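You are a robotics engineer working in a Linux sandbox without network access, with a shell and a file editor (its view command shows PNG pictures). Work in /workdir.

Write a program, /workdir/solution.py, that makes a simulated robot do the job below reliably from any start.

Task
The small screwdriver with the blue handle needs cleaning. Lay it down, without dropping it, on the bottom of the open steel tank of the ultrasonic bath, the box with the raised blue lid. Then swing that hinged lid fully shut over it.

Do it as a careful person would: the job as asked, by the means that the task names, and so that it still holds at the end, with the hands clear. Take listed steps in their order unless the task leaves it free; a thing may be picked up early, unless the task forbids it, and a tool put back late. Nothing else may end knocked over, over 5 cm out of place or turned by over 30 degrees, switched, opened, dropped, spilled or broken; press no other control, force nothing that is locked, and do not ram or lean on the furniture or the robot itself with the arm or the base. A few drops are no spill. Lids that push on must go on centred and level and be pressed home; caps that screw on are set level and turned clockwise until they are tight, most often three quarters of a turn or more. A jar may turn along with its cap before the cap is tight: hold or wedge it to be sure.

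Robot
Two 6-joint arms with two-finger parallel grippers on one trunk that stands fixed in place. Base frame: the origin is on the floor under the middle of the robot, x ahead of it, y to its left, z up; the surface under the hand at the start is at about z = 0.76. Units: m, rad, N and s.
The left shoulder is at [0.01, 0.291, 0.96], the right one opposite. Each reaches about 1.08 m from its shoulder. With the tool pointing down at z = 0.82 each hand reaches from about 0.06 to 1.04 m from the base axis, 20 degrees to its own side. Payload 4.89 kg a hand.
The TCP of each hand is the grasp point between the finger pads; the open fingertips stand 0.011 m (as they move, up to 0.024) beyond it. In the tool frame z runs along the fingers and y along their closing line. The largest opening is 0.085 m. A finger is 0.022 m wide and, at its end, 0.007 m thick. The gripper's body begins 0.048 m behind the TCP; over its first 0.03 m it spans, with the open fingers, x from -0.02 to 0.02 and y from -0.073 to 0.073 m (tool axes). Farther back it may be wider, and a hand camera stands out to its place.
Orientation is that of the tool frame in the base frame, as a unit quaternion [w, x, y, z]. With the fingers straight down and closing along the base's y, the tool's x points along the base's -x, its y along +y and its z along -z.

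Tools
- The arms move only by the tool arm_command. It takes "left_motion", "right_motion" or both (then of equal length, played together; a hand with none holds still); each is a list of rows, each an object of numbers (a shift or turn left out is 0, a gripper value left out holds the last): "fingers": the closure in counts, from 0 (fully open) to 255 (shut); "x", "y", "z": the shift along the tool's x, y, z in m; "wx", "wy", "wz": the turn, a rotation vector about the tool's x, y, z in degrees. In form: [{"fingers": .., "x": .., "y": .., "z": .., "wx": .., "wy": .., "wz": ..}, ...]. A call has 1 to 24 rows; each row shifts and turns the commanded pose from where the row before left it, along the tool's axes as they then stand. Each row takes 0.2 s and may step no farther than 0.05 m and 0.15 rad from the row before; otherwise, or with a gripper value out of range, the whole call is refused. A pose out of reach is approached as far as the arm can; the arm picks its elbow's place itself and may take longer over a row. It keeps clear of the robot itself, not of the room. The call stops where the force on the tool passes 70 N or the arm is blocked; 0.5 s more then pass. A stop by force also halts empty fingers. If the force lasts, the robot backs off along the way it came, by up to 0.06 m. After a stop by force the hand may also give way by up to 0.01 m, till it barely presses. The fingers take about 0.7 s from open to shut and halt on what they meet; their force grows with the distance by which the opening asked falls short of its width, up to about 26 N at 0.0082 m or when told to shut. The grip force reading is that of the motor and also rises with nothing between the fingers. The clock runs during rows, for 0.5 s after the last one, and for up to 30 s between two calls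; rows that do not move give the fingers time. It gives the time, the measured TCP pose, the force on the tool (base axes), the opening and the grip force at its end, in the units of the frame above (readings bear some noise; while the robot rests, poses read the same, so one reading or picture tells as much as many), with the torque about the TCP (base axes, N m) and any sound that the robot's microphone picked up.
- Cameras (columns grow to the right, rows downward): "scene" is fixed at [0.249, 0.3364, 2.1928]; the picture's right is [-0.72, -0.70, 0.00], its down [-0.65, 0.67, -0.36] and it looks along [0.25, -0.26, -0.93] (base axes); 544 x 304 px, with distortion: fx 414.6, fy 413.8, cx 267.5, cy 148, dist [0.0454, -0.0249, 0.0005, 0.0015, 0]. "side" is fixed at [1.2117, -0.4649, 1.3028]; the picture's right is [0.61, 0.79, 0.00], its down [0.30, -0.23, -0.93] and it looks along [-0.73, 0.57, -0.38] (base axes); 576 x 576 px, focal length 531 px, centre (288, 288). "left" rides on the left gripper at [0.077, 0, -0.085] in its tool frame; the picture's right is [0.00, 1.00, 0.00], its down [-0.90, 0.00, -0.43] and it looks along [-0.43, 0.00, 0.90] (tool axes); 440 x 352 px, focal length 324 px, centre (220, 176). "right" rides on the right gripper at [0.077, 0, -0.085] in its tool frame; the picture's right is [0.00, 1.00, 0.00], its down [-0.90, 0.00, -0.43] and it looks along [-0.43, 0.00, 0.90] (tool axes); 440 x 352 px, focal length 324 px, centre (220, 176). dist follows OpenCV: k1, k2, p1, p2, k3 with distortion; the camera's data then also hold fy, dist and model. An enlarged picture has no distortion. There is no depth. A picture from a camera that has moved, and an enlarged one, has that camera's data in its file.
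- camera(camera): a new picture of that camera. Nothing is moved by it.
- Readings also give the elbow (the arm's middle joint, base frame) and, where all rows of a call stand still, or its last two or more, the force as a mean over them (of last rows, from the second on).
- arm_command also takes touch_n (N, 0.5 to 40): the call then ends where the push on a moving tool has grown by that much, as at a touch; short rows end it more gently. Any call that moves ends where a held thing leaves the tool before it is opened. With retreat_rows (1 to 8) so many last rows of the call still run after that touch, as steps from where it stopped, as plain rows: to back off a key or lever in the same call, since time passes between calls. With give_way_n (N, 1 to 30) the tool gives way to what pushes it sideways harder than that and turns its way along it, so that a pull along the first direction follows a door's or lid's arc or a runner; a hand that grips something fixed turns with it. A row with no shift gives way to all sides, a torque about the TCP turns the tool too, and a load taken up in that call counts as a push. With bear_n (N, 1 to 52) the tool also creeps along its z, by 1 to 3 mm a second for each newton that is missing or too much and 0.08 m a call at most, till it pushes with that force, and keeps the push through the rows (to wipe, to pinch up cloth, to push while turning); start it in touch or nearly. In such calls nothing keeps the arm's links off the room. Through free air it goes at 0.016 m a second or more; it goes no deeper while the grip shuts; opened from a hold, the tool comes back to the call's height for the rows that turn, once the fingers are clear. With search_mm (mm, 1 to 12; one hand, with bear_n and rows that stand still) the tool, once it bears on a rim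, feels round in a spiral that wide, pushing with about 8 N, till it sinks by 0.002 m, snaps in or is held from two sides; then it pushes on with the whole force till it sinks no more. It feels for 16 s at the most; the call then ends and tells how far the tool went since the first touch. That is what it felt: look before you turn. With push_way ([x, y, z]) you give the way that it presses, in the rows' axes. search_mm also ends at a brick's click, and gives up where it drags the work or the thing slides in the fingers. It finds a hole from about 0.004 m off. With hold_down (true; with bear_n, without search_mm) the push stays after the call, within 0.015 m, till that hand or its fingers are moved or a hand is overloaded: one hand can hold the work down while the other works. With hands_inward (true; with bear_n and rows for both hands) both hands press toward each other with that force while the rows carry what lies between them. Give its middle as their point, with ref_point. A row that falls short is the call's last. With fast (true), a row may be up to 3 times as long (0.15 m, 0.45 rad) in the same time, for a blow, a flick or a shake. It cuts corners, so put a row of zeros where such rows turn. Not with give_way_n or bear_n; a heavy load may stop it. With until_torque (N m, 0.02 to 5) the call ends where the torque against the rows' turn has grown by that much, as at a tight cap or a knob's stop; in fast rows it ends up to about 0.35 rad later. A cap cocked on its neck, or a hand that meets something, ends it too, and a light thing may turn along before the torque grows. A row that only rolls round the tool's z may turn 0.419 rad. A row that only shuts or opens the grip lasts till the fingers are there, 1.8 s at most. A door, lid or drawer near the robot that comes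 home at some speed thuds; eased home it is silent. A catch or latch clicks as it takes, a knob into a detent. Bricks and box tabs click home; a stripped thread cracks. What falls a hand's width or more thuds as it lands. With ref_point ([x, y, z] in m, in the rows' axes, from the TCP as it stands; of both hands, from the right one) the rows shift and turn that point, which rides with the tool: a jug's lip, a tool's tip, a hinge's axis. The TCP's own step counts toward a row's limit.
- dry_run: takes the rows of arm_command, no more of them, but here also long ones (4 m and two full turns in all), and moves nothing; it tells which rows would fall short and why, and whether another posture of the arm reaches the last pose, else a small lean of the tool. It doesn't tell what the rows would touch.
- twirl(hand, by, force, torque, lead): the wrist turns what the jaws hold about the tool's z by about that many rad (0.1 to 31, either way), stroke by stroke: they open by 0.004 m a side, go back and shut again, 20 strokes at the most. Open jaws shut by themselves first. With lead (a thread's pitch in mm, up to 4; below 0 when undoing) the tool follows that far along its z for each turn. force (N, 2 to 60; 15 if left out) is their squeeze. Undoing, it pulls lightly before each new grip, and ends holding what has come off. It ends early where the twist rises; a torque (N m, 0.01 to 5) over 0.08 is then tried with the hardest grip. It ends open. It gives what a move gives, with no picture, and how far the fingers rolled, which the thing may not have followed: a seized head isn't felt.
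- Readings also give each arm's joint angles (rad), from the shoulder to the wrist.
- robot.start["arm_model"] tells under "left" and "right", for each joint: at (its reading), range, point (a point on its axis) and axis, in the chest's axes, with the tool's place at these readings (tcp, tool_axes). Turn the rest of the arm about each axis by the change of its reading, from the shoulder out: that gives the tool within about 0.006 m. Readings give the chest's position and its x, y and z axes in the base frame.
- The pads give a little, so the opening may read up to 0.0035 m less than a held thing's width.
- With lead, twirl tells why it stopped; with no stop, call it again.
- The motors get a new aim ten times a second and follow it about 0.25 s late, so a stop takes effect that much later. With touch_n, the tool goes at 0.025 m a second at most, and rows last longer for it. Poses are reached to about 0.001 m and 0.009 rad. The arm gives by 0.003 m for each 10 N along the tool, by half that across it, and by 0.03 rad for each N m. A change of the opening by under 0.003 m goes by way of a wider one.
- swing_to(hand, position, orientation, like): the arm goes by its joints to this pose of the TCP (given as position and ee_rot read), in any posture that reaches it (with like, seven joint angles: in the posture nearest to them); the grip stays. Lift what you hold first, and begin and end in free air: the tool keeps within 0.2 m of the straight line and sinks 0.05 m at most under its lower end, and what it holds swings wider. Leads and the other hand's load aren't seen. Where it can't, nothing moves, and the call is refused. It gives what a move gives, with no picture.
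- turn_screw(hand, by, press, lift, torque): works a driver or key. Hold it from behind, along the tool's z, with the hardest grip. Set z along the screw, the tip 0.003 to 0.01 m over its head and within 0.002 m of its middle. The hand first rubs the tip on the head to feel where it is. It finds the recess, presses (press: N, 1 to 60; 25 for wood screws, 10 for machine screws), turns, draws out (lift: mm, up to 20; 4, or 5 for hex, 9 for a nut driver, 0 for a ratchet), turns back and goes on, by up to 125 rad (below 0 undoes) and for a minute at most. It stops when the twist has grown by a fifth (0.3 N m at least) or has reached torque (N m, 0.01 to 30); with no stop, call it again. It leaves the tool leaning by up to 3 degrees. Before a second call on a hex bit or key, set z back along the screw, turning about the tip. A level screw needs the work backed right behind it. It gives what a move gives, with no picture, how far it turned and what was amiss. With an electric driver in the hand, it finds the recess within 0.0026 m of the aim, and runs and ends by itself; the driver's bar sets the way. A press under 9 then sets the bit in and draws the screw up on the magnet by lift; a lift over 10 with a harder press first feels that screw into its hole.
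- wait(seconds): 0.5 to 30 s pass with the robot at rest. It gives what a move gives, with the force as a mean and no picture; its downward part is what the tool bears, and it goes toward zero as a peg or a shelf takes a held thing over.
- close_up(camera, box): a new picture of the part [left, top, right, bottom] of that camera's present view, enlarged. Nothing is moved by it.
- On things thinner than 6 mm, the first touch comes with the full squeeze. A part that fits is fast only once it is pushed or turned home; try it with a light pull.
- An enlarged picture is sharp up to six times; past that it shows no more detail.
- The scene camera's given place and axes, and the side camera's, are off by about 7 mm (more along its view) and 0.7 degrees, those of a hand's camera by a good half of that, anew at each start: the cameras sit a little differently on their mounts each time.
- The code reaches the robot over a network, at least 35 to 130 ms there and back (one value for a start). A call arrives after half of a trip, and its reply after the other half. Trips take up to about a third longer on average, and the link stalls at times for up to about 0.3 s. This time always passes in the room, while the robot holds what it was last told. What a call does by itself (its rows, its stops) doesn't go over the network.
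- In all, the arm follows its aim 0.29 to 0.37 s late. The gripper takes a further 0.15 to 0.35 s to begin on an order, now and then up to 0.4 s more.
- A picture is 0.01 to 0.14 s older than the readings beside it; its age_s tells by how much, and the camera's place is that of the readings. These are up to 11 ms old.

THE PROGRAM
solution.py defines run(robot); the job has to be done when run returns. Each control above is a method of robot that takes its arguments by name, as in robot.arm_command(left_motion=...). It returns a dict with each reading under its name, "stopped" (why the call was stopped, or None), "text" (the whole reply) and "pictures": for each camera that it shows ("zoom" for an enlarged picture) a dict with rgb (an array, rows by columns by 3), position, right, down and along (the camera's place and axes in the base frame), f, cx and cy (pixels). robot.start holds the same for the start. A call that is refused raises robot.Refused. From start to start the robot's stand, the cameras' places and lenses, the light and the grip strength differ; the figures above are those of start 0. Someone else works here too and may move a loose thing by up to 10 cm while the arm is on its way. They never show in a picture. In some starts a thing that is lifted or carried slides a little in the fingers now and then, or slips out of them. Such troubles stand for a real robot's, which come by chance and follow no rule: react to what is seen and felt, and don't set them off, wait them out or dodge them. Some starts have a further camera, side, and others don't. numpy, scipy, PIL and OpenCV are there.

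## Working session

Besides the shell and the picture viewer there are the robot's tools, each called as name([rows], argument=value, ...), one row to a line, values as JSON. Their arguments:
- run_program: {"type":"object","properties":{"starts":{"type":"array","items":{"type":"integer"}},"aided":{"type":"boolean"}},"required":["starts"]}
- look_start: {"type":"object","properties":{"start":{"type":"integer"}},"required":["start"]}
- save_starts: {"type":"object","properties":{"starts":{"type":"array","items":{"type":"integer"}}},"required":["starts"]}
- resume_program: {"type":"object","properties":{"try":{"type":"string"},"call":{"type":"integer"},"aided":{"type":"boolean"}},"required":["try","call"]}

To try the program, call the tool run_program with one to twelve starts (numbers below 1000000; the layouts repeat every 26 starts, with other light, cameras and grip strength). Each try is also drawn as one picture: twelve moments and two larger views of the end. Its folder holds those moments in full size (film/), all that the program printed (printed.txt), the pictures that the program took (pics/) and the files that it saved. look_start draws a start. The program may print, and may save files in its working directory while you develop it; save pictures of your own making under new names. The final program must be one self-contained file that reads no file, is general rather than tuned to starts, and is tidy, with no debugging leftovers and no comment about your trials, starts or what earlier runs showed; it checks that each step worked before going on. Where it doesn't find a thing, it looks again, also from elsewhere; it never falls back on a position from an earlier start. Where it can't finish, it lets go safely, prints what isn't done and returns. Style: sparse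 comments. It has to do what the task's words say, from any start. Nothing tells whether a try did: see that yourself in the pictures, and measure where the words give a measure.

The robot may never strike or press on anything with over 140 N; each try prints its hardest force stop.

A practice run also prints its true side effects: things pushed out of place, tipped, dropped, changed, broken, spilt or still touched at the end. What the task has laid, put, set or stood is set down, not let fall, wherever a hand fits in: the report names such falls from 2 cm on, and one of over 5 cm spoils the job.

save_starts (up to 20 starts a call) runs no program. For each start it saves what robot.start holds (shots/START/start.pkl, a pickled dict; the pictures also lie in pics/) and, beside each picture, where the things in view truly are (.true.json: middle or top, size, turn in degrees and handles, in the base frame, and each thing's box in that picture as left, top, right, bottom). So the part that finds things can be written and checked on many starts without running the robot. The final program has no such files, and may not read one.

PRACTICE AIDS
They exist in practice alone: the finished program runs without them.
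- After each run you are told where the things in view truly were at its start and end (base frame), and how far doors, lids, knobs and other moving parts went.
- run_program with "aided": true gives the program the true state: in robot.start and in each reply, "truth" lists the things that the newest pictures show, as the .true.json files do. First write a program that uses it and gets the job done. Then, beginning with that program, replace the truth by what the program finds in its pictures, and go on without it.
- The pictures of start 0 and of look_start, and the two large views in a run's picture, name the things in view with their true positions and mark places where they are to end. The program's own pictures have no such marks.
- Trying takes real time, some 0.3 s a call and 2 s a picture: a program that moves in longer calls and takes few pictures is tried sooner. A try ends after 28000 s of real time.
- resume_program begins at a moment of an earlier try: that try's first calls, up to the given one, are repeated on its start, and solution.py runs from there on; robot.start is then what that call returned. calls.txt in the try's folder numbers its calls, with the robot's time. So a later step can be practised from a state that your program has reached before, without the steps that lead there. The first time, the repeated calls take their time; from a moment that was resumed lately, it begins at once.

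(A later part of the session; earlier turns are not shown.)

```bash
cd /workdir; cat dev/p1.py
```

```text
"""Lay the blue-handled screwdriver in the ultrasonic bath and shut the lid over it."""
import math
from collections import namedtuple
from itertools import product

import cv2
import numpy as np
from scipy.optimize import least_squares
from scipy.spatial import cKDTree
from scipy.spatial.transform import Rotation

UP = np.array([0.0, 0, 1])
DOWN = np.diag([-1.0, 1, -1])
BENCH = 0.76

CAMERA = np.array([0.077, 0, -0.085])
CAMERA_AXES = np.array([[0, 1, 0], [-0.902, 0, -0.4317], [-0.4317, 0, 0.902]]).T
MOUNT_PLAY = np.array([0.008, 0.008, 0.008, 0.004, 0.004, 0.007])
FINGERTIP = 0.0242

# Screwdriver: distances run from the butt of the handle towards the tip.
LENGTH, HANDLE, RADIUS = 0.116, 0.0535, 0.008
PROFILE = ((0.006, 0.018, 0.032, 0.045, 0.051), (0.0072, 0.0083, 0.0076, 0.006, 0.0062))

# Bath: measured from the point on the bench under the middle of the tank.
TANK_FLOOR, TANK_RIM, TANK_LONG, TANK_WIDE = 0.054, 0.1184, 0.078, 0.048
HINGE_BACK, HINGE_UP, LID_OPEN = 0.058, 0.122, math.radians(100)


class Tool(namedtuple("Tool", "score butt axis")):
    """A pose of the screwdriver and how well the pictures bear it out."""

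    @property
    def middle(self):
        return self.butt + self.axis * LENGTH / 2


def unit(v):
    return v / np.maximum(np.linalg.norm(v, axis=-1, keepdims=True), 1e-9)


def ramp(x, lo, hi):
    return np.clip((x - lo) / (hi - lo), 0, 1)


def turn(axis, deg):
    return Rotation.from_rotvec(unit(np.asarray(axis, float)) * math.radians(deg)).as_matrix()


def direction(yaw, pitch=0.0):
    return np.stack([np.cos(yaw) * np.cos(pitch), np.sin(yaw) * np.cos(pitch), np.sin(pitch) + 0 * yaw], -1)


def climb(score, start, spread, rounds=8, size=250):
    """Maximise a score over rows of parameters by narrowing down random samples."""
    rng = np.random.default_rng(0)
    mean, cov = np.array(start, float), np.diag(np.square(spread))
    for _ in range(rounds):
        trial = rng.multivariate_normal(mean, cov, size)
        elite = trial[np.argsort(score(trial))[-size // 8:]]
        cov = 0.7 * (elite - mean).T @ (elite - mean) / len(elite) + 0.15 * cov
        mean = elite.mean(0)
    return mean, float(score(mean[None])[0])


# ---------------------------------------------------------------- pictures

def sample(image, uv):
    out = cv2.remap(image, uv.astype(np.float32).reshape(-1, uv.shape[-2], 2), None, cv2.INTER_LINEAR)
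    return out.reshape(uv.shape[:-1] + image.shape[2:])


def contrast(a, b):
    d = np.linalg.norm(a - b, axis=-1)
    return d / (d + 0.25)


def white_of(rgb):
    """The colour of the bench in a picture that shows much of it."""
    px = rgb[::2, ::2].reshape(-1, 3).astype(np.float32)
    level = px.mean(1)
    lo, hi = np.percentile(level, [65, 92])
    grey = px[(px.max(1) < 248) & (level > 0.7 * lo) & (px.min(1) > 0.7 * px.max(1))]
    tint = np.median(grey / grey.mean(1, keepdims=True), 0) if len(grey) > 200 else np.ones(3)
    return (tint * np.median(level[(level >= lo) & (level <= hi)])).astype(np.float32)


class View:
    """A hand camera's picture. The mount, shared by all its views, corrects the given pose."""

    def __init__(self, picture, mount, white, opening):
        self.rgb, self.f, self.mount = picture["rgb"], picture["f"], mount
        self.centre = np.array([picture["cx"], picture["cy"]]) - 0.5
        u, _, vt = np.linalg.svd(np.column_stack([picture["right"], picture["down"], picture["along"]]))
        self.given_R, self.given_p = u @ vt, np.array(picture["position"], float)
        self.free = self.beside_fingers(opening)
        balanced = self.rgb.astype(np.float32) / white
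        self.smooth = cv2.GaussianBlur(balanced, (0, 0), 0.7)
        r, g, b = cv2.split(cv2.GaussianBlur(balanced, (0, 0), 0.5))
        depth, hue, lit = (b - r) / (r + g + b + 0.02), (b - g) / np.maximum(b - r, 0.01), ramp(r + g + b, 0.15, 0.3)
        self.handle_blue = ramp(depth, 0.11, 0.21) * ramp(hue, 0.36, 0.5) * lit
        self.lid_blue = ramp(depth, 0.05, 0.1) * ramp(depth, 0.28, 0.22) * lit
        r, g, b = np.log(r + 0.06), np.log(g + 0.06), np.log(b + 0.06)
        self.tone = np.dstack([(r + g + b) / 3, b - r, 3 * g - 1.5 * (r + b)])

    def beside_fingers(self, opening):
        free = np.zeros(self.rgb.shape[:2], np.uint8)
        free[2:-2, 2:-2] = 255
        tip = np.interp(opening, [0.02, 0.04, 0.06, 0.085], [FINGERTIP, 0.0226, 0.019, 0.011])
        levels = ((0.016, -0.005, 0.018, tip + 0.007), (-0.02, -0.005, 0.018, tip),
                  (0.022, -0.005, 0.035, tip - 0.035), (0.026, -0.005 - opening / 3, 0.05, -0.05))
        for side in (-1, 1):
            corners = np.array([(x, side * (opening / 2 + y), z) for x, *ys, z in levels for y in ys])
            q = (corners - CAMERA) @ CAMERA_AXES
            cv2.fillConvexPoly(free, cv2.convexHull((self.centre + self.f * q[:, :2] / q[:, 2:]).astype(np.int32)), 0)
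        return free

    @property
    def R(self):
        return self.given_R @ cv2.Rodrigues(self.mount[:3])[0]

    @property
    def p(self):
        return self.given_p + self.given_R @ self.mount[3:]

    def project(self, points):
        q = (points - self.p) @ self.R
        return self.centre + self.f * q[..., :2] / np.maximum(q[..., 2:], 1e-3)

    def rays(self, uv):
        uv = (np.asarray(uv, float) - self.centre) / self.f
        return unit(np.concatenate([uv, np.ones_like(uv[..., :1])], -1) @ self.R.T)

    def on_plane(self, uv, z):
        d = self.rays(uv)
        return self.p + d * (z - self.p[2]) / np.minimum(d[..., 2:], -1e-3)


def match_features(views):
    """Pixels of the features that three or more views share, and which views see each."""
    sift = cv2.SIFT_create(contrastThreshold=0.012, enable_precise_upscale=True)
    spots, looks = [], []
    for v in views:
        keys, descriptors = sift.detectAndCompute(cv2.cvtColor(v.rgb, cv2.COLOR_RGB2GRAY), v.free)
        small = [i for i, k in enumerate(keys) if k.size < 14]
        spots.append(np.array([keys[i].pt for i in small]))
        looks.append(descriptors[small] if small else None)
    track = {}
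    for a, b in product(range(len(views)), repeat=2):
        if a <= b or min(len(spots[a]), len(spots[b])) < 2:
            continue
        off_line = np.abs(unit(np.cross(views[a].rays(spots[a]), views[a].p - views[b].p)) @ views[b].rays(spots[b]).T)
        unlike = (looks[a] ** 2).sum(1)[:, None] + (looks[b] ** 2).sum(1) - 2 * looks[a] @ looks[b].T
        unlike[off_line > 0.05] = 1e6
        two, back = np.partition(unlike, 1, axis=1), unlike.argmin(0)
        for i, j in enumerate(unlike.argmin(1)):
            if two[i, 0] < min(0.56 * two[i, 1], 220 ** 2) and back[j] == i:
                ends = (a, *spots[a][i]), (b, *spots[b][j])
                joined = frozenset().union(*(track.get(e, {e}) for e in ends))
                if len({e[0] for e in joined}) == len(joined):
                    track.update(dict.fromkeys(joined, joined))
    tracks = [t for t in set(track.values()) if len(t) >= 3]
    uv, seen = np.zeros((len(views), len(tracks), 2)), np.zeros((len(views), len(tracks)), bool)
    for n, t in enumerate(tracks):
        for i, x, y in t:
            uv[i, n], seen[i, n] = (x, y), True
    return uv, seen


def feature_misses(views, uv, seen):
    rays = np.array([v.rays(u) for v, u in zip(views, uv)])
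    across = (np.eye(3) - rays[..., :, None] * rays[..., None, :]) * seen[..., None, None]
    pull = np.einsum("vnij,vj->ni", across, np.array([v.p for v in views]))
    points = np.linalg.solve(across.sum(0) + 1e-9 * np.eye(3), pull[..., None])[..., 0]
    return np.array([v.project(points) - u for v, u in zip(views, uv)]) * seen[..., None]


def calibrate(views):
    """Fit the views' mount to the features they share; returns the features that agree."""
    mount = views[0].mount
    uv, seen = match_features(views)

    def misses(x):
        mount[:] = x * MOUNT_PLAY
        return np.r_[feature_misses(views, uv, seen)[seen].ravel(), 0.3 * x]

    for gate, scale in ((12, 1.0), (2, 0.3), (1, 0.2)):
        good = np.linalg.norm(feature_misses(views, uv, seen), axis=2).max(0) < gate
        uv, seen = uv[:, good], seen[:, good]
        if good.sum() < 6:
            break
        misses(least_squares(misses, mount / MOUNT_PLAY, loss="soft_l1", f_scale=scale).x)
    return uv, seen


def relief(views):
    """Points on the edges of things, found by sweeping level planes through the views."""
    small = [cv2.pyrDown(np.dstack([v.tone * [70, 50, 35] + [190, 100, 100], 255 - v.free]).clip(0, 255).astype(np.uint8)) for v in views]
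    h, w = small[0].shape[:2]
    corners = np.float32([[0, 0], [w, 0], [w, h / 2], [0, h / 2]])
    clouds = []
    for ref, mine in zip(views, small):
        slope = np.hypot(cv2.Sobel(mine, cv2.CV_32F, 1, 0), cv2.Sobel(mine, cv2.CV_32F, 0, 1))[..., :2].sum(-1)
        ys, xs = np.nonzero((slope > 30) & (cv2.dilate(mine[..., 3], np.ones((3, 3), np.uint8)) == 0))
        levels = ref.p[2] - 1 / np.linspace(1 / (ref.p[2] - BENCH + 0.012), 1 / (ref.p[2] - BENCH - 0.28), 150)
        cost = np.empty((len(levels), len(xs)), np.float32)
        for i, z in enumerate(levels):
            ground, misses = ref.on_plane(2 * corners, z), []
            for v, theirs in zip(views, small):
                if v is not ref:
                    warp = cv2.getPerspectiveTransform(corners, v.project(ground).astype(np.float32) / 2)
                    moved = cv2.warpPerspective(theirs, warp, (w, h), flags=cv2.INTER_LINEAR | cv2.WARP_INVERSE_MAP, borderValue=(0, 0, 0, 255))
                    miss = cv2.transform(cv2.absdiff(moved, mine), np.full((1, 4), 4, np.float32))
                    misses.append(cv2.blur(miss, (5, 5))[ys, xs])
            cost[i] = np.sort(misses, 0)[:2].mean(0)
        best, least = cost.argmin(0), cost.min(0)
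        rival = np.where(np.abs(np.arange(len(levels))[:, None] - best) > 4, cost, 255).min(0)
        sure = (least < 0.75 * rival) & (least < 70)
        clouds.append(ref.on_plane(2 * np.c_[xs, ys][sure], levels[best[sure], None]))
    trees = [cKDTree(c) for c in clouds]
    points = np.vstack([c[sum(t.query(c, distance_upper_bound=0.005)[0] < 1 for t in trees) >= 3] for c in clouds])
    points = points[points[:, 2] > BENCH + 0.004]
    return points[np.unique((points / 0.003).round(), axis=0, return_index=True)[1]]


def bare_bench(views, points):
    """Which of these points of the bench every view that sees them shows as bare."""
    seen, bare = np.zeros(points.shape[:-1], bool), np.ones(points.shape[:-1], bool)
    for v in views:
        uv = v.project(points)
        level = cv2.GaussianBlur(v.tone[..., 0], (0, 0), 1.0)
        rough = cv2.morphologyEx(level, cv2.MORPH_GRADIENT, np.ones((5, 5), np.uint8))
        tone, inside = sample(v.tone, uv), sample(v.free, uv) == 255
        bare &= ~inside | ((tone[..., 0] > -0.7) & (np.abs(tone[..., 1:]).max(-1) < 0.25) & (sample(rough, uv) < 0.16))
        seen |= inside
    return seen & bare


# ---------------------------------------------------------------- the screwdriver

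def likeness(view, butt, axis, with_shaft=True):
    """How much a view looks like the screwdriver at each of these poses, from 0 to 1."""
    ray = unit(butt + axis * 0.03 - view.p)
    across = unit(np.cross(axis, ray))
    slant = np.tan(np.arcsin((axis * ray).sum(1, keepdims=True).clip(-0.9, 0.9)))

    def at(image, along, side=0.0):
        points = butt[:, None] + axis[:, None] * along[..., None] + across[:, None] * np.asarray(side)[..., None]
        return sample(image, view.project(points))

    along = np.linspace(0.006, 0.049, 8)
    r = np.interp(along, *PROFILE)
    body = np.mean([at(view.handle_blue, along, k * r) for k in (-0.5, 0, 0.5)], (0, 2))
    sides = [np.mean([contrast(at(view.tone, along, s * (r - w)), at(view.tone, along, s * (r + w))) for w in (0.001, 0.0025)], (0, 2))
             for s in (-1, 1)]
    w = np.array([0.001, 0.002, 0.004])
    ends = [contrast(at(view.tone, e - w), at(view.tone, e + w)).mean(1)
            for e in (-0.003 * np.abs(slant), HANDLE + np.maximum(0.005 * slant, 0.0025 * slant))]
    score = body ** 1.5 * (np.minimum(*sides) + 0.5 * sum(sides + ends)) / 3
    if not with_shaft:
        return score
    along = np.linspace(0.058, 0.106, 9)
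    strip = {k: at(view.tone, along, k * 0.0015) for k in range(-3, 4)}
    level, blue, green = np.moveaxis(strip[0], -1, 0)
    steel = (1 - 0.8 * at(view.handle_blue, along)) * ramp(level, -1.35, -0.85) * ramp(blue, 0.8, 0.4) * ramp(np.abs(green), 0.6, 0.25)
    ridge = np.sqrt(np.max([((middle - strip[-k]) * (middle - strip[k])).sum(-1).clip(0)
                            for middle, k in ((strip[0], 2), ((strip[-1] + strip[1]) / 2, 3))], 0))
    return score * steel.mean(1) * np.sqrt((ridge / (ridge + 0.12)).mean(1))


def agreement(views, butt, axis):
    """Likeness over several views. The worst third may be hidden and doesn't count."""
    return np.sort([likeness(v, butt, axis) for v in views], 0)[len(views) // 3:].mean(0)


def guess_tools(view, z):
    """The best separate matches in one view, taken to lie level at height z."""
    blue = (view.handle_blue > 0.5).astype(np.uint8)
    border = (blue > cv2.erode(blue, np.ones((5, 5), np.uint8))) & (view.free > 0)
    necks = view.on_plane(np.argwhere(border)[:, ::-1], z)
    necks = necks[np.unique((necks / 0.0025).round(), axis=0, return_index=True)[1]][:30000]
    if not len(necks):
        return []
    probes = np.array([-0.042, -0.028, -0.012, 0.01, 0.022, 0.034, 0.046])[:, None]
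    found = []
    for axis in direction(np.radians(np.arange(0, 360, 4))):
        blue = sample(view.handle_blue, view.project(necks[:, None] + axis * probes))
        butts = necks[(blue[:, :3].mean(1) > 0.55) & (blue[:, 3:].mean(1) < 0.5)] - axis * (HANDLE - 0.001)
        if len(butts):
            scores = likeness(view, butts, np.tile(axis, (len(butts), 1)))
            found += [Tool(scores[i], butts[i], axis) for i in np.argsort(-scores)[:10] if scores[i] > 0.1]
    return best_apart(found, 3)


def best_apart(tools, count):
    best = []
    for t in sorted(tools, key=lambda t: -t.score):
        if len(best) < count and all(np.linalg.norm(t.butt - b.butt) > 0.02 for b in best):
            best.append(t)
    return best


def sunk(butt, axis, floor):
    """How far handle and tip would stick through the floor."""
    return (floor + 0.006 - butt[:, 2] - 0.018 * axis[:, 2]).clip(0) + (floor - butt[:, 2] - LENGTH * axis[:, 2]).clip(0)


def refine_tool(views, tool, floor, lift=0.003):
    pitch = math.asin(tool.axis[2])

    def pose(x):
        axis = direction(x[..., 3], x[..., 4])
        return x[..., :3] - axis * 0.04, axis

    def score(x):
        butt, axis = pose(x)
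        return agreement(views, butt, axis) - 10 * sunk(butt, axis, floor) - 0.3 * (x[:, 4] - pitch) ** 2

    start = [*(tool.butt + tool.axis * 0.04), math.atan2(tool.axis[1], tool.axis[0]), pitch]
    x, best = climb(score, start, [0.002, 0.002, lift, 0.04, 20 * lift])
    return Tool(best, *pose(x))


def locate_tools(views, floor):
    """The likeliest poses of the screwdriver on or somewhat above the floor height, best first."""
    lift, pitch = np.array(list(product(np.linspace(-0.004, 0.08, 29), np.radians([-30, -15, 0, 15, 30])))).T
    found = []
    for v in views:
        for _, butt, axis in guess_tools(v, floor + RADIUS):
            neck, axes = butt + axis * HANDLE, direction(math.atan2(axis[1], axis[0]) + 0 * pitch, pitch)
            butts = neck + (neck - v.p) * lift[:, None] / (neck - v.p)[2] - axes * HANDLE
            scores = agreement(views, butts, axes) - 0.1 * np.abs(pitch) - 10 * sunk(butts, axes, floor - 0.003)
            best = scores.argmax()
            found.append(Tool(scores[best], butts[best], axes[best]))
    return best_apart([refine_tool(views, t, floor) for t in best_apart(found, 3)], 3)


def tool_in_hand(view, p, R, held):
    """The held screwdriver's pose in the tool frame, seen from the side of its handle."""
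    grip = held.butt - held.axis * held.butt[0] / held.axis[0]
    start = np.array([np.linalg.norm(held.butt - grip), 0, grip[2], math.asin(held.axis[2])])

    def pose(x):
        axis = direction(np.pi + 0 * x[..., 3], x[..., 3])
        return x[..., :3] * [0, 1, 1] - axis * x[..., :1], axis

    def score(x):
        butt, axis = pose(x)
        stray = (((x - start) / [0.1, 0.03, 0.03, 1.5]) ** 2).sum(1)
        return likeness(view, p + butt @ R.T, axis @ R.T, with_shaft=False) - 0.5 * stray

    x, best = climb(score, start, [0.008, 0.001, 0.002, 0.15], rounds=10, size=400)
    return Tool(best, *pose(x))


# ---------------------------------------------------------------- the bath

class Bath:
    """Pose: x, y, z of the point under the tank's middle, yaw, lid angle; one or rows of many."""

    def __init__(self, pose):
        self.pose = np.array(pose, float)
        self.base, self.lid_angle = self.pose[..., :3], self.pose[..., 4]
        self.along = direction(self.pose[..., 3])
        self.front = np.cross(UP, self.along)
        self.hinge = self.at(0, -HINGE_BACK, HINGE_UP)
        self.out = self.lid_way(self.lid_angle)

    def at(self, x, y, z):
        return self.base + x * self.along + y * self.front + z * UP

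    def lid_way(self, angle):
        return np.cos(angle)[..., None] * self.front + np.sin(angle)[..., None] * UP

    def on_lid(self, x, r):
        return self.hinge + x * self.along + r * self.out + 0.0013 * np.cross(self.along, self.out)

    def surface(self):
        """Points over the lid and along the tank's rim."""
        lid = [self.on_lid(x, r) for x, r in product(np.linspace(-0.086, 0.086, 23), np.linspace(0, 0.13, 17))]
        rim = [self.at(x, y, TANK_RIM) for x, y in product(np.linspace(-0.09, 0.09, 37), np.linspace(-0.06, 0.06, 25))
               if abs(x) > TANK_LONG or abs(y) > TANK_WIDE]
        return np.array(lid + rim)

    def edges(self, with_rim):
        """Points on the rounded edges: place, course, outward side, radius and the colour step outwards."""
        lid, rim = (0.0021, (1, 0, -1)), (0.0, (0.2, 0.2, 0.2))
        lines = [(self.on_lid(-0.014, 0.1311), self.on_lid(0.014, 0.1311), 8, self.out, *lid)]
        for s in (-1, 1):
            lines += [(self.on_lid(s * 0.0844, 0.008), self.on_lid(s * 0.0844, 0.11), 14, s * self.along, *lid),
                      (self.on_lid(s * 0.035, 0.1129), self.on_lid(s * 0.08, 0.1129), 8, self.out, *lid),
                      (self.on_lid(s * 0.005, 0.0031), self.on_lid(s * 0.076, 0.0031), 6, -self.out, *lid)]
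            if with_rim:
                lines += [(self.at(s * 0.0815, -0.04, TANK_RIM), self.at(s * 0.0815, 0.045, TANK_RIM), 10, s * self.along, *rim),
                          (self.at(s * 0.005, 0.0513, TANK_RIM), self.at(s * 0.07, 0.0513, TANK_RIM), 7, self.front, *rim)]
        rows = [(p, unit(b - a), *rest) for a, b, n, *rest in lines for p in np.linspace(a, b, n)]
        return [np.array(column, float) for column in zip(*rows)]


def bath_likeness(view, poses):
    bath = Bath(poses)

    def look(image, points):
        return sample(image, view.project(np.stack(points, 1)))

    lid = look(view.lid_blue, [bath.on_lid(x, r) for x in (-0.075, -0.03, 0.03, 0.075) for r in (0.012, 0.06, 0.104)]).mean(1)
    beside = [bath.on_lid(x, r) for x in (-0.096, 0.096) for r in (0.02, 0.06, 0.1)] + [bath.on_lid(x, 0.127) for x in (-0.07, -0.04, 0.04, 0.07)]
    tank = [bath.at(x, y, TANK_RIM) for x in (-0.06, 0, 0.06) for y in (-0.035, 0, 0.04)]
    rim = [(x, 0.05, 0, 1) for x in (-0.06, -0.02, 0.02, 0.06)] + [(s * 0.08, y, s, 0) for s in (-1, 1) for y in (-0.025, 0, 0.025)]
    inner, outer = (look(view.tone, [bath.at(x + w * dx, y + w * dy, TANK_RIM) for x, y, dx, dy in rim]) for w in (-0.005, 0.007))
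    return (lid * (1 - look(view.lid_blue, beside).mean(1)) * (1 - look(view.lid_blue, tank).mean(1))
            * (0.4 + contrast(inner, outer).mean(1)))


def guess_bath(view):
    """Score and pose of the best match of the open bath in one view."""
    blue = cv2.morphologyEx((view.lid_blue > 0.6).astype(np.uint8), cv2.MORPH_OPEN, np.ones((5, 5), np.uint8))
    _, _, stats, middles = cv2.connectedComponentsWithStats(blue)
    best = (0.0, None)
    for i in 1 + np.argsort(-stats[1:, cv2.CC_STAT_AREA])[:4]:
        lid = view.on_plane(middles[i], BENCH + 0.18)
        shifts = np.linspace(-0.024, 0.024, 5)
        poses = np.array([(lid[0] + dx - 0.069 * math.sin(a), lid[1] + dy + 0.069 * math.cos(a), BENCH, a, LID_OPEN)
                          for a, dx, dy in product(np.radians(np.arange(-180, 180, 8)), shifts, shifts)])
        pose, score = climb(lambda x: bath_likeness(view, x), poses[bath_likeness(view, poses).argmax()], [0.006, 0.006, 0, 0.07, 0.02], rounds=6)
        if score > best[0]:
            best = (score, Bath(pose))
    return best


def outline(view, edges):
    """Where rounded edges show in a view, their outward pixel step per mm, and how well they face it."""
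    place, course, outward, radius, _ = edges
    normal = unit(np.cross(course, place - view.p))
    facing = (normal * outward).sum(1)
    normal *= np.sign(facing)[:, None]
    uv = view.project(place + normal * radius[:, None])
    return uv, view.project(place + normal * (radius[:, None] + 0.001)) - uv, np.abs(facing)


def find_edges(view, edges, reach):
    """The strongest fitting step across each edge point: pixel, normal, weight, and whether it is in sight."""
    uv, per_mm, facing = outline(view, edges)
    normal, steps = unit(per_mm), np.linspace(-1, 1, 21)
    span = np.maximum(np.linalg.norm(per_mm, axis=1) * reach * 1000, 1.6)
    line = uv[:, None] + normal[:, None] * (span[:, None] * steps)[..., None]
    change = sample(view.smooth, line + normal[:, None] * 0.75) - sample(view.smooth, line - normal[:, None] * 0.75)
    strength = (change * edges[4][:, None]).sum(-1)
    peak = (strength * (1 - 0.4 * steps ** 2)).argmax(1).clip(1, len(steps) - 2)
    a, b, c = (strength[np.arange(len(peak)), peak + i] for i in (-1, 0, 1))
    shift = steps[peak] + 0.1 * np.clip((a - c) / (2 * np.minimum(a - 2 * b + c, -1e-6)), -2, 2)
    in_sight = (sample(view.free, line).min(1) == 255) & (facing > 0.1)
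    return uv + normal * (shift * span)[:, None], normal, ramp(b, 0.006, 0.04) * in_sight * (np.abs(shift) < 0.9), in_sight


def fit_bath(views, bath, play, features=None):
    """Fit the bath's edges, and with features the mount too. Returns the bath and the share of edges found."""
    mount, with_rim = views[0].mount, bath.lid_angle > 1.2
    x = np.zeros(5) if features is None else np.r_[np.zeros(5), mount / MOUNT_PLAY]

    def posed(x):
        if features is not None:
            mount[:] = x[5:] * MOUNT_PLAY
        return Bath(bath.pose + x[:5] * play)

    def search(x, reach):
        edges = posed(x).edges(with_rim)
        return [find_edges(v, edges, reach) for v in views]

    def misses(x, found):
        edges = posed(x).edges(with_rim)
        parts = [((outline(v, edges)[0] - uv) * normal).sum(1) * weight for v, (uv, normal, weight, _) in zip(views, found)]
        if features is not None:
            parts.append(feature_misses(views, *features)[features[1]].ravel())
        return np.concatenate(parts + [0.3 * x])

    for reach in np.geomspace(min(play[0], 0.008), 0.0012, 4):
        x = least_squares(misses, x, args=(search(x, reach),), loss="soft_l1", f_scale=0.3, max_nfev=12).x
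    found = search(x, 0.0012)
    return posed(x), sum((f[2] > 0.2).sum() for f in found) / max(sum(f[3].sum() for f in found), 20)
```

```bash
cd /workdir; cat dev/trace.py; cat dev/stress.py; ls runs | tail -20; cat runs/020_start18/trace.txt | cut -c1-220 | head -90
```

```text
# ---- dev trace (not part of the final program)
import time as _time
_LOG = []
def _fmt(x):
    if isinstance(x, np.ndarray): return np.array2string(x.round(4), separator=",", suppress_small=True) if x.size < 8 else f"<{x.shape}>"
    if isinstance(x, Grasp): return f"G({_fmt(x.p)} yaw {yaw_of(x.R):.0f} z {_fmt(x.R[:, 2].round(2))} g {x.grip})"
    if isinstance(x, Tool): return f"T({x.score:.2f} mid {_fmt(x.butt + x.axis * .058)} yaw {math.degrees(math.atan2(x.axis[1], x.axis[0])):.1f} pitch {math.degrees(math.asin(x.axis[2])):.1f})"
    if isinstance(x, Bath): return f"B({_fmt(x.base)} {np.degrees(x.pose[3:]).round(1)})"
    if isinstance(x, (list, tuple)): return "[" + " ".join(map(_fmt, x)) + "]"
    if isinstance(x, float): return f"{x:.3f}"
    return str(x) if isinstance(x, (int, str, type(None), np.generic)) else ""
_J = {}
def _wrap(owner, name):
    f = owner[name] if isinstance(owner, dict) else getattr(owner, name)
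    def g(*a, **k):
        t0 = _time.time()
        try:
            r = f(*a, **k)
        except Exception as e:
            _LOG.append(f"{_J['j'].arms[0].readings['t']:.0f} {name} raised {e!r}"); raise
        _LOG.append(f"{_J['j'].arms[0].readings['t']:.0f} {name} ({_time.time() - t0:.0f}s) {_fmt(r)}")
        return r
    owner.__setitem__(name, g) if isinstance(owner, dict) else setattr(owner, name, g)
for _n in "fit_bath locate_tools tool_in_hand relief calibrate".split(): _wrap(globals(), _n)
for _n in "inspect likely_places free_spot tank_grasp freest_grasp pick lay_on_bench lay_in_tank seen_in_tank measure_lid".split(): _wrap(Job, _n)
_refine = refine_tool
def refine_tool(views, *a, **k):
    r = _refine(views, *a, **k)
    if len(views) == 1: _LOG.append(f"   close look {_fmt(r)}")
    return r
_send = Arm.send
def _s(self, rows, **k):
    r = _send(self, rows, **k); d = self.readings
    heard = [l for l in d["text"].split("\n") if "heard" in l]
    if not r or heard or rows[0].get("fingers") == 255:
        why = "touch" if "as was asked" in str(d["stopped"]) else d["stopped"]
        _LOG.append(f"{d['t']:.0f}    {self.side} {why} at {_fmt(self.p)} open {self.opening} F {d[self.side + '_ft_force']} {heard or ''}")
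    return r
Arm.send = _s
_reach = Arm.reaches
def _r(self, *p):
    r = _reach(self, *p)
    if not r: _LOG.append(f"   out of reach {_fmt(p[-1][0])} yaw {yaw_of(p[-1][1]):.0f}")
    return r
Arm.reaches = _r
_init = Job.__init__
def _i(self, robot):
    _init(self, robot); _J["j"] = self
Job.__init__ = _i
_run = run
def run(robot):
    _LOG.clear()
    try:
        _run(robot)
    finally:
        open("trace.txt", "w").write("\n".join(_LOG) + "\n"); np.save("cloud.npy", _J["j"].cloud)


# ---- dev stress harness (not part of the final program)
_KEYS = {(0.46, 0.12, 0.49, -0.27): 0, (0.38, 0.07, 0.45, -0.33): 1, (0.47, 0.07, 0.53, -0.34): 2, (0.46, 0.11, 0.49, -0.27): 3, (0.47, 0.07, 0.46, -0.32): 4, (0.47, 0.04, 0.59, -0.48): 5, (0.45, 0.15, 0.5, -0.26): 6, (0.47, 0.09, 0.48, -0.42): 7, (0.46, 0.12, 0.56, -0.33): 8, (0.46, 0.1, 0.49, -0.27): 9, (0.47, 0.08, 0.44, -0.41): 10, (0.54, 0.14, 0.58, -0.46): 11, (0.38, 0.07, 0.57, -0.54): 12, (0.39, 0.04, 0.43, -0.36): 14, (0.47, 0.04, 0.48, -0.29): 15, (0.39, 0.03, 0.56, -0.52): 16, (0.46, 0.1, 0.53, -0.41): 17, (0.47, 0.0, 0.51, -0.45): 18, (0.46, 0.12, 0.49, -0.37): 19, (0.47, 0.08, 0.5, -0.39): 20, (0.54, 0.15, 0.56, -0.38): 21, (0.39, 0.03, 0.44, -0.35): 22, (0.39, 0.03, 0.47, -0.3): 23, (0.39, 0.03, 0.47, -0.31): 24, (0.46, 0.1, 0.55, -0.39): 25}
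# start: (kind, side, nth carry of that side, fraction, extra)
_PLAN = {0: ("drop", "left", 2, 0.3), 1: ("drop", "left", 3, 0.02), 2: ("drop", "left", 3, 0.25), 3: ("drop", "left", 3, 0.45), 4: ("drop", "left", 3, 0.7),
         5: ("drop", "right", 2, 0.6), 6: ("drop", "right", 3, 0.6), 7: ("drop", "right", 4, 0.5), 8: ("drop", "right", 5, 0.4), 9: ("drop", "right", 6, 0.5),
         10: ("bath", (0.02, -0.06)), 11: ("loosen", "right", 3, 0.5, 240), 12: ("loosen", "left", 3, 0.5, 0),
         14: ("drop", "left", 3, 0.12), 15: ("drop", "left", 3, 0.35), 16: ("drop", "left", 3, 0.55), 17: ("drop", "left", 2, 0.7), 18: ("drop", "right", 5, 0.6),
         19: ("drop", "right", 5, 0.2), 20: ("loosen", "right", 3, 0.5, 239), 21: ("loosen", "right", 5, 0.9, 241), 22: ("tool", (-0.03, 0.03)), 23: ("bath", (-0.012, 0.008)), 24: ("drop", "left", 3, 0.2), 25: ("drop", "right", 3, 0.85)}
_S = {}
_carry = Job.carry
def _c(self, arm, *poses, **options):
    plan = _S["plan"]
    _S[arm.side] = _S.get(arm.side, 0) + 1
    if plan[0] in ("drop", "loosen") and plan[1] == arm.side and _S[arm.side] == plan[2]:
        part = between((arm.p, arm.R), poses[-1], 100)[max(int(plan[3] * 100) - 1, 0)]
        arm.move(part, **options)
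        if plan[0] == "drop":
            arm.grip(arm.opening + 0.008); arm.send([{}, {}])
        else:
            c = plan[4] or int(np.interp(arm.opening + 0.0008, [0, 0.008, 0.018, 0.0453, 0.0853], [255, 230, 200, 120, 0]))
            arm.send([{"fingers": c}])
        arm.grip(0)
        truth = arm.robot.camera(camera=arm.side)["truth"] + arm.robot.camera(camera="scene")["truth"]
        _LOG.append(f"** {plan} at {_fmt(arm.p)} open {arm.opening} -> {[{k: v for k, v in t.items() if k not in ('box', 'size', 'handles', 'name')} for t in truth if 'stubby' in t['name']][:1]}")
        poses = poses[-1:]
    return _carry(self, arm, *poses, **options)
Job.carry = _c
_fb = Job.find_bath
def _f(self):
    _fb(self)
    if _S["plan"][0] == "bath" and not _S.get("done"):
        _S["done"] = True
        self.bath = Bath(self.bath.pose + [*_S["plan"][1], 0, 0, 0])
Job.find_bath = _f
_ft = Job.find_tool
def _t(self, place):
    t = _ft(self, place)
    if _S["plan"][0] == "tool" and self.spot is not None and not _S.get("done"):
        _S["done"] = True
        t = t._replace(butt=t.butt + [*_S["plan"][1], 0])
    return t
Job.find_tool = _t
_run2 = run
def run(robot):
    _S.clear()
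    d = robot.start
    _S["plan"] = _PLAN[_KEYS[tuple(round(float(x), 2) for x in list(d["left_position"][:2]) + list(d["right_position"][:2]))]]
    print(_S["plan"])
    _run2(robot)
017_start808080
017_start999331
018_start12
018_start14
018_start15
018_start18
018_start2
018_start22
018_start23
018_start9
019_start16
019_start19
019_start24
019_start25
020_start12
020_start18
020_start2
020_start22
020_start23
020_start9
26 calibrate (4s) [<(8, 22, 2)> <(8, 22)>]
26 fit_bath (5s) [B([ 0.5603,-0.3076, 0.7596] [-1.000e-01  1.001e+02]) 0.948]
26 relief (7s) <(6245, 3)>
26 likely_places (4s) [[0.7455,0.2857,0.768 ]]
56 calibrate (5s) [<(8, 82, 2)> <(8, 82)>]
56 locate_tools (34s) [T(0.64 mid [0.7448,0.288 ,0.7669] yaw 142.2 pitch 0.2) T(0.27 mid [0.701 ,0.3222,0.7674] yaw -38.3 pitch 0.3) T(0.20 mid [0.712 ,0.2986,0.764 ] yaw -50.7 pitch -3.3)]
56 relief (31s) <(17905, 3)>
56 inspect (89s) T(0.64 mid [0.7443,0.288 ,0.768 ] yaw 142.0 pitch -0.0)
56 tank_grasp (0s) None
56 freest_grasp (12s) G([0.7517,0.2823,0.7861] yaw -38 z [ 0.45,-0.35,-0.82] g 0.036)
   close look T(0.62 mid [0.745 ,0.2882,0.768 ] yaw 143.3 pitch -0.0)
   close look T(0.56 mid [0.7472,0.2869,0.768 ] yaw 143.7 pitch -0.0)
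104    left touch at [0.7523,0.2828,0.7872] open 0.0279 F [0.0, 0.6, 0.8] 
106    left None at [0.7526,0.2827,0.7882] open 0.0153 F [-0.1, -0.2, -0.3] 
108 pick (18s) None
108 free_spot (0s) [ 0.496,-0.008, 0.76 ]
140    left touch at [ 0.4964,-0.0174, 0.7885] open 0.0153 F [-0.3, 0.4, 1.2] 
147 lay_on_bench (35s) None
160 locate_tools (2s) [T(0.57 mid [ 0.4932,-0.0072, 0.769 ] yaw 95.7 pitch 0.1) T(0.20 mid [ 0.4988,-0.0666, 0.7669] yaw -85.4 pitch -6.0) T(0.15 mid [0.6576,0.2448,0.8153] yaw -28.3 pitch 2.8)]
160 inspect (13s) T(0.63 mid [ 0.4963,-0.0076, 0.768 ] yaw 91.2 pitch -0.0)
160 tank_grasp (1s) G([0.4961,0.0029,0.7842] yaw 91 z [ 0., 0.,-1.] g 0.0685)
   close look T(0.67 mid [ 0.4957,-0.0085, 0.768 ] yaw 92.4 pitch -0.0)
   close look T(0.29 mid [ 0.4951,-0.0076, 0.768 ] yaw 94.0 pitch -0.0)
175 pick raised Retry('the screwdriver is not where it was seen')
192 locate_tools (2s) [T(0.62 mid [ 0.4965,-0.0074, 0.7673] yaw 91.5 pitch 0.7) T(0.20 mid [ 0.4952,-0.0663, 0.7681] yaw -89.6 pitch -2.1) T(0.16 mid [0.6358,0.2227,0.8398] yaw -24.8 pitch 2.3)]
192 inspect (12s) T(0.62 mid [ 0.4963,-0.0071, 0.768 ] yaw 91.3 pitch -0.0)
192 tank_grasp (1s) G([0.4961,0.0034,0.7842] yaw 91 z [ 0., 0.,-1.] g 0.0685)
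   close look T(0.40 mid [ 0.4949,-0.0076, 0.768 ] yaw 93.9 pitch -0.0)
   close look T(0.66 mid [ 0.4959,-0.0075, 0.768 ] yaw 92.6 pitch -0.0)
210    right touch at [0.495 ,0.0038,0.7839] open 0.022 F [-0.8, -0.6, 0.8] 
213    right None at [0.4947,0.0037,0.785 ] open 0.0053 F [-0.8, -0.3, 0.3] 
215 pick (16s) None
215 tool_in_hand (0s) T(0.80 mid [ 0.0115,-0.0008, 0.0183] yaw 180.0 pitch -2.6)
231 tool_in_hand (0s) T(0.81 mid [0.0103,0.0001,0.0186] yaw 180.0 pitch -1.5)
240    right None at [ 0.5941,-0.2495, 0.9308] open 0.014 F [1.4, 0.8, 0.5] ['heard: thud']
243    right None at [ 0.5941,-0.2495, 0.9308] open 0.0003 F [-0.1, -0.1, 0.6] 
** ('drop', 'right', 5, 0.6) at [ 0.5941,-0.2495, 0.9308] open 0.0003 -> [{'centre': [0.611, -0.238, 0.818], 'yaw': 1.0, 'tilt': 180, 'foot_top_z': [0.81, 0.826]}]
246 lay_in_tank raised Retry('the screwdriver slipped out of the fingers')
262 locate_tools (2s) [T(0.21 mid [ 0.6086,-0.2373, 0.8172] yaw -0.5 pitch -5.8) T(0.15 mid [ 0.5412,-0.2403, 0.833 ] yaw -175.6 pitch 2.2)]
262 locate_tools (1s) [T(0.19 mid [ 0.6009,-0.2357, 0.8344] yaw 0.4 pitch -3.6) T(0.13 mid [ 0.5376,-0.2397, 0.838 ] yaw -173.5 pitch 0.6)]
262 inspect (13s) None
284 likely_places (4s) [[ 0.6199,-0.238 , 0.768 ] [0.5289,0.3948,0.768 ] [0.6967,0.2949,0.768 ]]
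298 locate_tools (3s) [T(0.46 mid [ 0.6095,-0.2371, 0.8176] yaw 0.6 pitch -1.3) T(0.24 mid [ 0.5488,-0.2422, 0.8153] yaw -174.9 pitch 1.2) T(0.16 mid [ 0.6149,-0.2487, 0.7787] yaw -17.1 pitch -1.6)]
298 relief (11s) <(8129, 3)>
298 inspect (24s) T(0.46 mid [ 0.6095,-0.2371, 0.8176] yaw 0.6 pitch -1.3)
298 tank_grasp (0s) None
   out of reach [ 0.6622,-0.2366, 0.835 ] yaw 1
   out of reach [ 0.6638,-0.2409, 0.8373] yaw 7
   out of reach [ 0.6637,-0.2321, 0.8373] yaw -6
298 freest_grasp (9s) G([ 0.6564,-0.2366, 0.8348] yaw 1 z [-0.26,-0.  ,-0.97] g 0.1)
   close look T(0.38 mid [ 0.6111,-0.2365, 0.8176] yaw 1.2 pitch -1.3)
326    right touch at [ 0.6666,-0.2368, 0.8772] open 0.0134 F [0.2, -0.9, 0.2] 
326 pick raised Retry('the hand touched something on its way to the screwdriver')
344 locate_tools (4s) [T(0.49 mid [ 0.6094,-0.2373, 0.8168] yaw 0.2 pitch -1.9) T(0.24 mid [ 0.5476,-0.2426, 0.8171] yaw -172.4 pitch -0.6) T(0.19 mid [ 0.5511,-0.2503, 0.7885] yaw -163.5 pitch -4.6)]
344 relief (16s) <(7490, 3)>
344 inspect (32s) T(0.49 mid [ 0.6094,-0.2373, 0.8168] yaw 0.2 pitch -1.9)
374 locate_tools (2s) [T(0.46 mid [ 0.6098,-0.2372, 0.8158] yaw 0.5 pitch -0.7) T(0.24 mid [ 0.548 ,-0.2424, 0.8143] yaw -173.6 pitch -1.3) T(0.15 mid [ 0.6122,-0.249 , 0.7772] yaw -16.6 pitch -0.6)]
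374 relief (13s) <(7931, 3)>
374 inspect (34s) T(0.46 mid [ 0.6098,-0.2372, 0.8158] yaw 0.5 pitch -0.7)
374 tank_grasp (0s) None
   out of reach [ 0.6624,-0.2368, 0.8337] yaw 0
   out of reach [ 0.664 ,-0.2324, 0.8359] yaw -6
   out of reach [ 0.664 ,-0.2412, 0.8359] yaw 7
   out of reach [ 0.6474,-0.2369, 0.8339] yaw 0
   out of reach [ 0.649 ,-0.2413, 0.8361] yaw 7
374 freest_grasp (11s) G([ 0.6574,-0.2412, 0.8357] yaw 4 z [-0.26, 0.2 ,-0.94] g 0.1)
   close look T(0.12 mid [ 0.6109,-0.2331, 0.8158] yaw -1.6 pitch -0.7)
403 pick raised Retry('the screwdriver is not where it was seen')
420 locate_tools (3s) [T(0.48 mid [ 0.6101,-0.2371, 0.8171] yaw 0.9 pitch -0.2) T(0.25 mid [ 0.5485,-0.2421, 0.8145] yaw -173.8 pitch -1.2)]
420 relief (17s) <(6233, 3)>
420 inspect (31s) T(0.48 mid [ 0.6101,-0.2371, 0.8171] yaw 0.9 pitch -0.2)
452 locate_tools (3s) [T(0.47 mid [ 0.6092,-0.2373, 0.8172] yaw 0.7 pitch -0.8) T(0.27 mid [ 0.5458,-0.2351, 0.8153] yaw 176.1 pitch -2.5) T(0.17 mid [ 0.5533,-0.25  , 0.7935] yaw -164.2 pitch -0.9)]
452 relief (15s) <(7940, 3)>
452 inspect (35s) T(0.47 mid [ 0.6092,-0.2373, 0.8172] yaw 0.7 pitch -0.8)
452 tank_grasp (0s) None
   out of reach [ 0.6618,-0.2366, 0.8351] yaw 1
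   out of reach [ 0.6633,-0.2322, 0.8374] yaw -6
   out of reach [ 0.6634,-0.241 , 0.8374] yaw 8
   out of reach [ 0.6468,-0.2368, 0.8353] yaw 1
   out of reach [ 0.6484,-0.2412, 0.8376] yaw 8
452 freest_grasp (12s) G([ 0.6568,-0.241 , 0.8371] yaw 4 z [-0.26, 0.2 ,-0.94] g 0.1)
   close look T(0.10 mid [ 0.6078,-0.2362, 0.8172] yaw -0.6 pitch -0.8)
484 pick raised Retry('the screwdriver is not where it was seen')
501 locate_tools (3s) [T(0.48 mid [ 0.6101,-0.2376, 0.8156] yaw 0.7 pitch -0.6) T(0.24 mid [ 0.5484,-0.2426, 0.8145] yaw -172.6 pitch -4.3)]
501 relief (15s) <(6326, 3)>
501 inspect (27s) T(0.48 mid [ 0.6101,-0.2376, 0.8156] yaw 0.7 pitch -0.6)
530 locate_tools (2s) [T(0.47 mid [ 0.6096,-0.2372, 0.8168] yaw 0.7 pitch -0.8) T(0.25 mid [ 0.5457,-0.2352, 0.8147] yaw 175.9 pitch -2.1) T(0.15 mid [ 0.5656,-0.2494, 0.7728] yaw -160.1 pitch -0.1)]
530 relief (13s) <(8063, 3)>
530 inspect (30s) T(0.47 mid [ 0.6096,-0.2372, 0.8168] yaw 0.7 pitch -0.8)
530 tank_grasp (0s) None
```

```bash
cd /workdir; cat runs/020_start9/trace.txt | cut -c1-220 | head -70; cat runs/020_start9/printed.txt; cat dev/data.py; cat dev/mont.py
```

```text
24 calibrate (3s) [<(8, 97, 2)> <(8, 97)>]
24 fit_bath (8s) [B([ 0.5605,-0.2084, 0.7615] [-0.  99.9]) 0.942]
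24 relief (21s) <(6791, 3)>
24 likely_places (12s) [[0.7453,0.3802,0.768 ] [0.5296,0.4732,0.768 ]]
56 calibrate (2s) [<(8, 89, 2)> <(8, 89)>]
56 locate_tools (21s) [T(0.63 mid [0.7448,0.3873,0.7672] yaw 142.1 pitch 0.3) T(0.28 mid [0.7023,0.4201,0.7687] yaw -38.6 pitch 0.4) T(0.21 mid [0.7124,0.3968,0.7651] yaw -50.6 pitch -3.3)]
56 relief (50s) <(16290, 3)>
56 inspect (95s) T(0.62 mid [0.7445,0.3873,0.768 ] yaw 142.0 pitch -0.0)
56 tank_grasp (0s) None
56 freest_grasp (12s) G([0.7574,0.3772,0.7853] yaw -38 z [ 0.53,-0.41,-0.74] g 0.026)
   close look T(0.59 mid [0.7443,0.3878,0.768 ] yaw 143.6 pitch -0.0)
   close look T(0.44 mid [0.7478,0.3854,0.768 ] yaw 144.7 pitch 0.0)
104    left touch at [0.757 ,0.3778,0.7874] open 0.0281 F [0.8, 0.2, 2.1] 
107    left None at [0.7567,0.3776,0.788 ] open 0.018 F [-0.3, -0.4, 1.0] 
109 pick (23s) None
109 free_spot (0s) [0.492,0.032,0.76 ]
142    left touch at [0.4923,0.0167,0.788 ] open 0.018 F [0.6, -0.1, 0.1] 
149 lay_on_bench (35s) None
163 locate_tools (1s) [T(0.49 mid [0.4899,0.0321,0.7682] yaw 95.6 pitch 1.7) T(0.17 mid [ 0.4941,-0.0274, 0.7652] yaw -87.4 pitch -3.0)]
163 inspect (12s) T(0.49 mid [0.4899,0.0322,0.768 ] yaw 95.2 pitch -0.0)
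163 tank_grasp (1s) G([0.4889,0.0426,0.7842] yaw 95 z [ 0., 0.,-1.] g 0.0685)
   close look T(0.61 mid [0.4903,0.0332,0.768 ] yaw 95.6 pitch -0.0)
   close look T(0.61 mid [0.4904,0.0333,0.768 ] yaw 95.2 pitch -0.0)
181    right touch at [0.4894,0.0437,0.784 ] open 0.0221 F [0.1, 0.6, 0.4] 
184    right None at [0.4896,0.0438,0.785 ] open 0.0052 F [0.0, 0.1, -0.7] 
185 pick (16s) None
185 tool_in_hand (0s) T(0.78 mid [ 0.0094,-0.0011, 0.0183] yaw 180.0 pitch -5.0)
200 tool_in_hand (0s) T(0.80 mid [ 0.0088,-0.0001, 0.0178] yaw 180.0 pitch -4.8)
210 tool_in_hand (0s) T(0.82 mid [ 0.0093,-0.0002, 0.0175] yaw 180.0 pitch -4.8)
210 fit_bath (1s) [B([ 0.5597,-0.2075, 0.7615] [  0.  100.1]) 1.000]
213    right None at [ 0.5668,-0.2073, 0.9234] open 0.0139 F [-0.3, -0.2, -0.8] ['heard: thud']
216    right None at [ 0.5668,-0.2073, 0.9234] open 0.0002 F [0.0, 0.5, 0.3] 
** ('drop', 'right', 6, 0.5) at [ 0.5668,-0.2073, 0.9234] open 0.0002 -> [{'centre': [0.565, -0.204, 0.822], 'yaw': -34.0, 'tilt': 0, 'foot_top_z': [0.814, 0.83]}]
217 lay_in_tank raised Retry('the screwdriver slipped out of the fingers')
232 locate_tools (1s) [T(0.38 mid [ 0.5646,-0.204 , 0.8195] yaw -33.1 pitch 1.2) T(0.20 mid [ 0.5118,-0.1708, 0.821 ] yaw 148.3 pitch 2.8)]
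232 locate_tools (1s) [T(0.20 mid [ 0.5603,-0.2046, 0.8338] yaw -34.9 pitch -3.1) T(0.11 mid [ 0.5092,-0.1701, 0.8343] yaw 146.6 pitch -2.4)]
232 inspect (13s) None
253 likely_places (3s) [[ 0.5688,-0.1983, 0.768 ] [0.5258,0.4863,0.768 ] [0.6981,0.3955,0.768 ]]
267 locate_tools (2s) [T(0.37 mid [ 0.5636,-0.2048, 0.8185] yaw -35.1 pitch -2.2) T(0.22 mid [ 0.5126,-0.1714, 0.8189] yaw 148.8 pitch 1.2)]
267 locate_tools (1s) [T(0.20 mid [ 0.5601,-0.2045, 0.8343] yaw -34.9 pitch -2.6) T(0.12 mid [ 0.5062,-0.1735, 0.8373] yaw 146.0 pitch 1.7)]
267 inspect (14s) None
282 locate_tools (11s) [T(0.23 mid [0.5288,0.4936,0.7684] yaw -128.8 pitch 2.5) T(0.21 mid [0.5253,0.485 ,0.7685] yaw -145.5 pitch -2.4)]
282 locate_tools (7s) [T(0.13 mid [0.565 ,0.5812,0.8561] yaw 93.4 pitch 1.2) T(0.13 mid [0.5027,0.5096,0.8412] yaw -128.7 pitch -1.6) T(0.12 mid [0.5041,0.524 ,0.8345] yaw -111.3 pitch -2.7)]
282 inspect (30s) None
311 locate_tools (12s) [T(0.22 mid [0.6496,0.5416,0.7684] yaw -92.9 pitch 2.9) T(0.19 mid [0.6726,0.3948,0.7651] yaw -70.4 pitch -2.0) T(0.18 mid [0.7034,0.3981,0.7646] yaw -26.9 pitch -4.2)]
311 locate_tools (10s) [T(0.14 mid [0.6903,0.3935,0.8354] yaw -52.7 pitch -1.2) T(0.14 mid [0.6596,0.3961,0.8562] yaw -54.5 pitch 1.4) T(0.13 mid [0.5348,0.4479,0.8532] yaw -132.5 pitch 1.5)]
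311 inspect (45s) None
346 locate_tools (2s) [T(0.30 mid [ 0.5645,-0.2047, 0.8181] yaw -33.8 pitch -3.2) T(0.17 mid [ 0.5133,-0.1707, 0.8205] yaw 146.3 pitch 3.7)]
346 locate_tools (2s) [T(0.18 mid [ 0.5613,-0.2031, 0.8337] yaw -34.7 pitch -3.3) T(0.12 mid [ 0.5104,-0.1688, 0.8356] yaw 146.6 pitch -0.6)]
346 inspect (26s) None
376 likely_places (4s) [[0.7047,0.3944,0.768 ] [0.5264,0.4884,0.768 ] [0.6533,0.544 ,0.768 ]]
392 locate_tools (8s) [T(0.19 mid [0.6724,0.3955,0.7655] yaw -70.2 pitch -1.1) T(0.17 mid [0.7045,0.3984,0.7646] yaw -29.3 pitch -3.1) T(0.15 mid [0.6161,0.525 ,0.7648] yaw 98.4 pitch -2.5)]
392 locate_tools (8s) [T(0.13 mid [0.5695,0.4875,0.9026] yaw -153.9 pitch 0.1) T(0.10 mid [0.5927,0.403 ,0.8378] yaw -151.1 pitch -1.5) T(0.10 mid [0.5797,0.4578,0.9035] yaw -112.3 pitch 3.5)]
392 inspect (29s) None
419 locate_tools (13s) [T(0.22 mid [0.5311,0.4983,0.7657] yaw -123.1 pitch -1.3) T(0.21 mid [0.5266,0.4845,0.7666] yaw -138.5 pitch 0.5) T(0.16 mid [0.6733,0.396 ,0.7664] yaw -68.6 pitch 0.2)]
419 locate_tools (11s) [T(0.13 mid [0.5145,0.4992,0.8756] yaw -131.9 pitch -1.3) T(0.12 mid [0.4772,0.528 ,0.9135] yaw -135.1 pitch 0.6) T(0.12 mid [0.5206,0.5226,0.8506] yaw -138.4 pitch -1.2)]
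419 inspect (40s) None
453 locate_tools (9s) [T(0.23 mid [0.5315,0.4848,0.7672] yaw -160.8 pitch 1.0) T(0.22 mid [0.5281,0.4856,0.7676] yaw -137.5 pitch -0.1) T(0.20 mid [0.5966,0.3978,0.764 ] yaw -150.6 pitch -2.9)]
453 locate_tools (7s) [T(0.13 mid [0.555 ,0.5578,0.8892] yaw -137.1 pitch -1.0) T(0.13 mid [0.5453,0.5278,0.8475] yaw -157.8 pitch 2.7) T(0.13 mid [0.5545,0.5434,0.9059] yaw -155.0 pitch -1.8)]
453 inspect (36s) None
('drop', 'right', 6, 0.5)
Trying again: the screwdriver slipped out of the fingers.
Stopped: the screwdriver was not found.
Not done: the screwdriver is not in the tank and the lid is not shut.
import json, glob, numpy as np, cv2, os
def load(run):
    """list of (tag, pic dict, log entry) for the hand pictures of a run"""
    log=json.load(open(f'{run}/log.json'))
    files=[f for f in sorted(glob.glob(f'{run}/pics/*.png')) if not os.path.basename(f).startswith('000')]
    ent=[e for e in log[1:] if e['pics']]
    out=[]
    for f,e in zip(files,ent):
        out.append((e['tag'],pic(f),e))
    return out
def pic(f):
    d=json.load(open(f[:-4]+'.json'))
    p={k:(np.array(v) if isinstance(v,list) else v) for k,v in d.items()}
    p['rgb']=cv2.imread(f)[:,:,::-1].copy(); p['file']=f
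    return p
import sys, cv2, numpy as np
out=sys.argv[1]; cols=int(sys.argv[2]); sc=float(sys.argv[3]); fs=sys.argv[4:]
ims=[]
for f in fs:
    im=cv2.imread(f)
    im=cv2.resize(im,None,fx=sc,fy=sc,interpolation=cv2.INTER_CUBIC if sc>1 else cv2.INTER_AREA)
    p=f.split('/'); lab=(p[1][:12]+' ' if len(p)>2 else '')+p[-1][:-4]
    cv2.putText(im,lab,(4,14),0,0.45,(0,255,255),1)
    ims.append(im)
H=max(i.shape[0] for i in ims); W=max(i.shape[1] for i in ims)
rows=(len(ims)+cols-1)//cols
S=np.zeros((rows*H,cols*W,3),np.uint8)
for k,i in enumerate(ims): S[k//cols*H:k//cols*H+i.shape[0],k%cols*W:k%cols*W+i.shape[1]]=i
cv2.imwrite(out,S)
```

```bash
cd /workdir; ls runs/020_start18/pics | head -40 | tr '\n' ' '; grep -h "close look" runs/01[3-9]*/trace.txt runs/020*/trace.txt | awk '{print $3}' | sed 's/T(//' | sort -n | uniq -c | tr '\n' ';'
```

```text
000_left.json 000_left.png 000_right.json 000_right.png 000_scene.json 000_scene.png 000_side.json 000_side.png 002_left.json 002_left.png 004_left.json 004_left.png 007_left.json 007_left.png 010_right.json 010_right.png 013_right.json 013_right.png 015_right.json 015_right.png 018_right.json 018_right.png 020_right.json 020_right.png 022_right.json 022_right.png 025_right.json 025_right.png 027_right.json 027_right.png 031_left.json 031_left.png 034_left.json 034_left.png 036_left.json 036_left.png 039_left.json 039_left.png 041_left.json 041_left.png       1 -0.00;      1 0.04;      3 0.10;      4 0.12;      1 0.29;      1 0.38;      1 0.40;      1 0.44;      2 0.46;      3 0.47;      1 0.49;      3 0.51;      1 0.52;      2 0.53;      6 0.54;     11 0.55;      5 0.56;      7 0.57;     10 0.58;     12 0.59;     12 0.60;     20 0.61;     22 0.62;     18 0.63;     23 0.64;      6 0.65;     15 0.66;     16 0.67;     15 0.68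;     11 0.69;      8 0.70;      1 0.72;      1 0.74;
```

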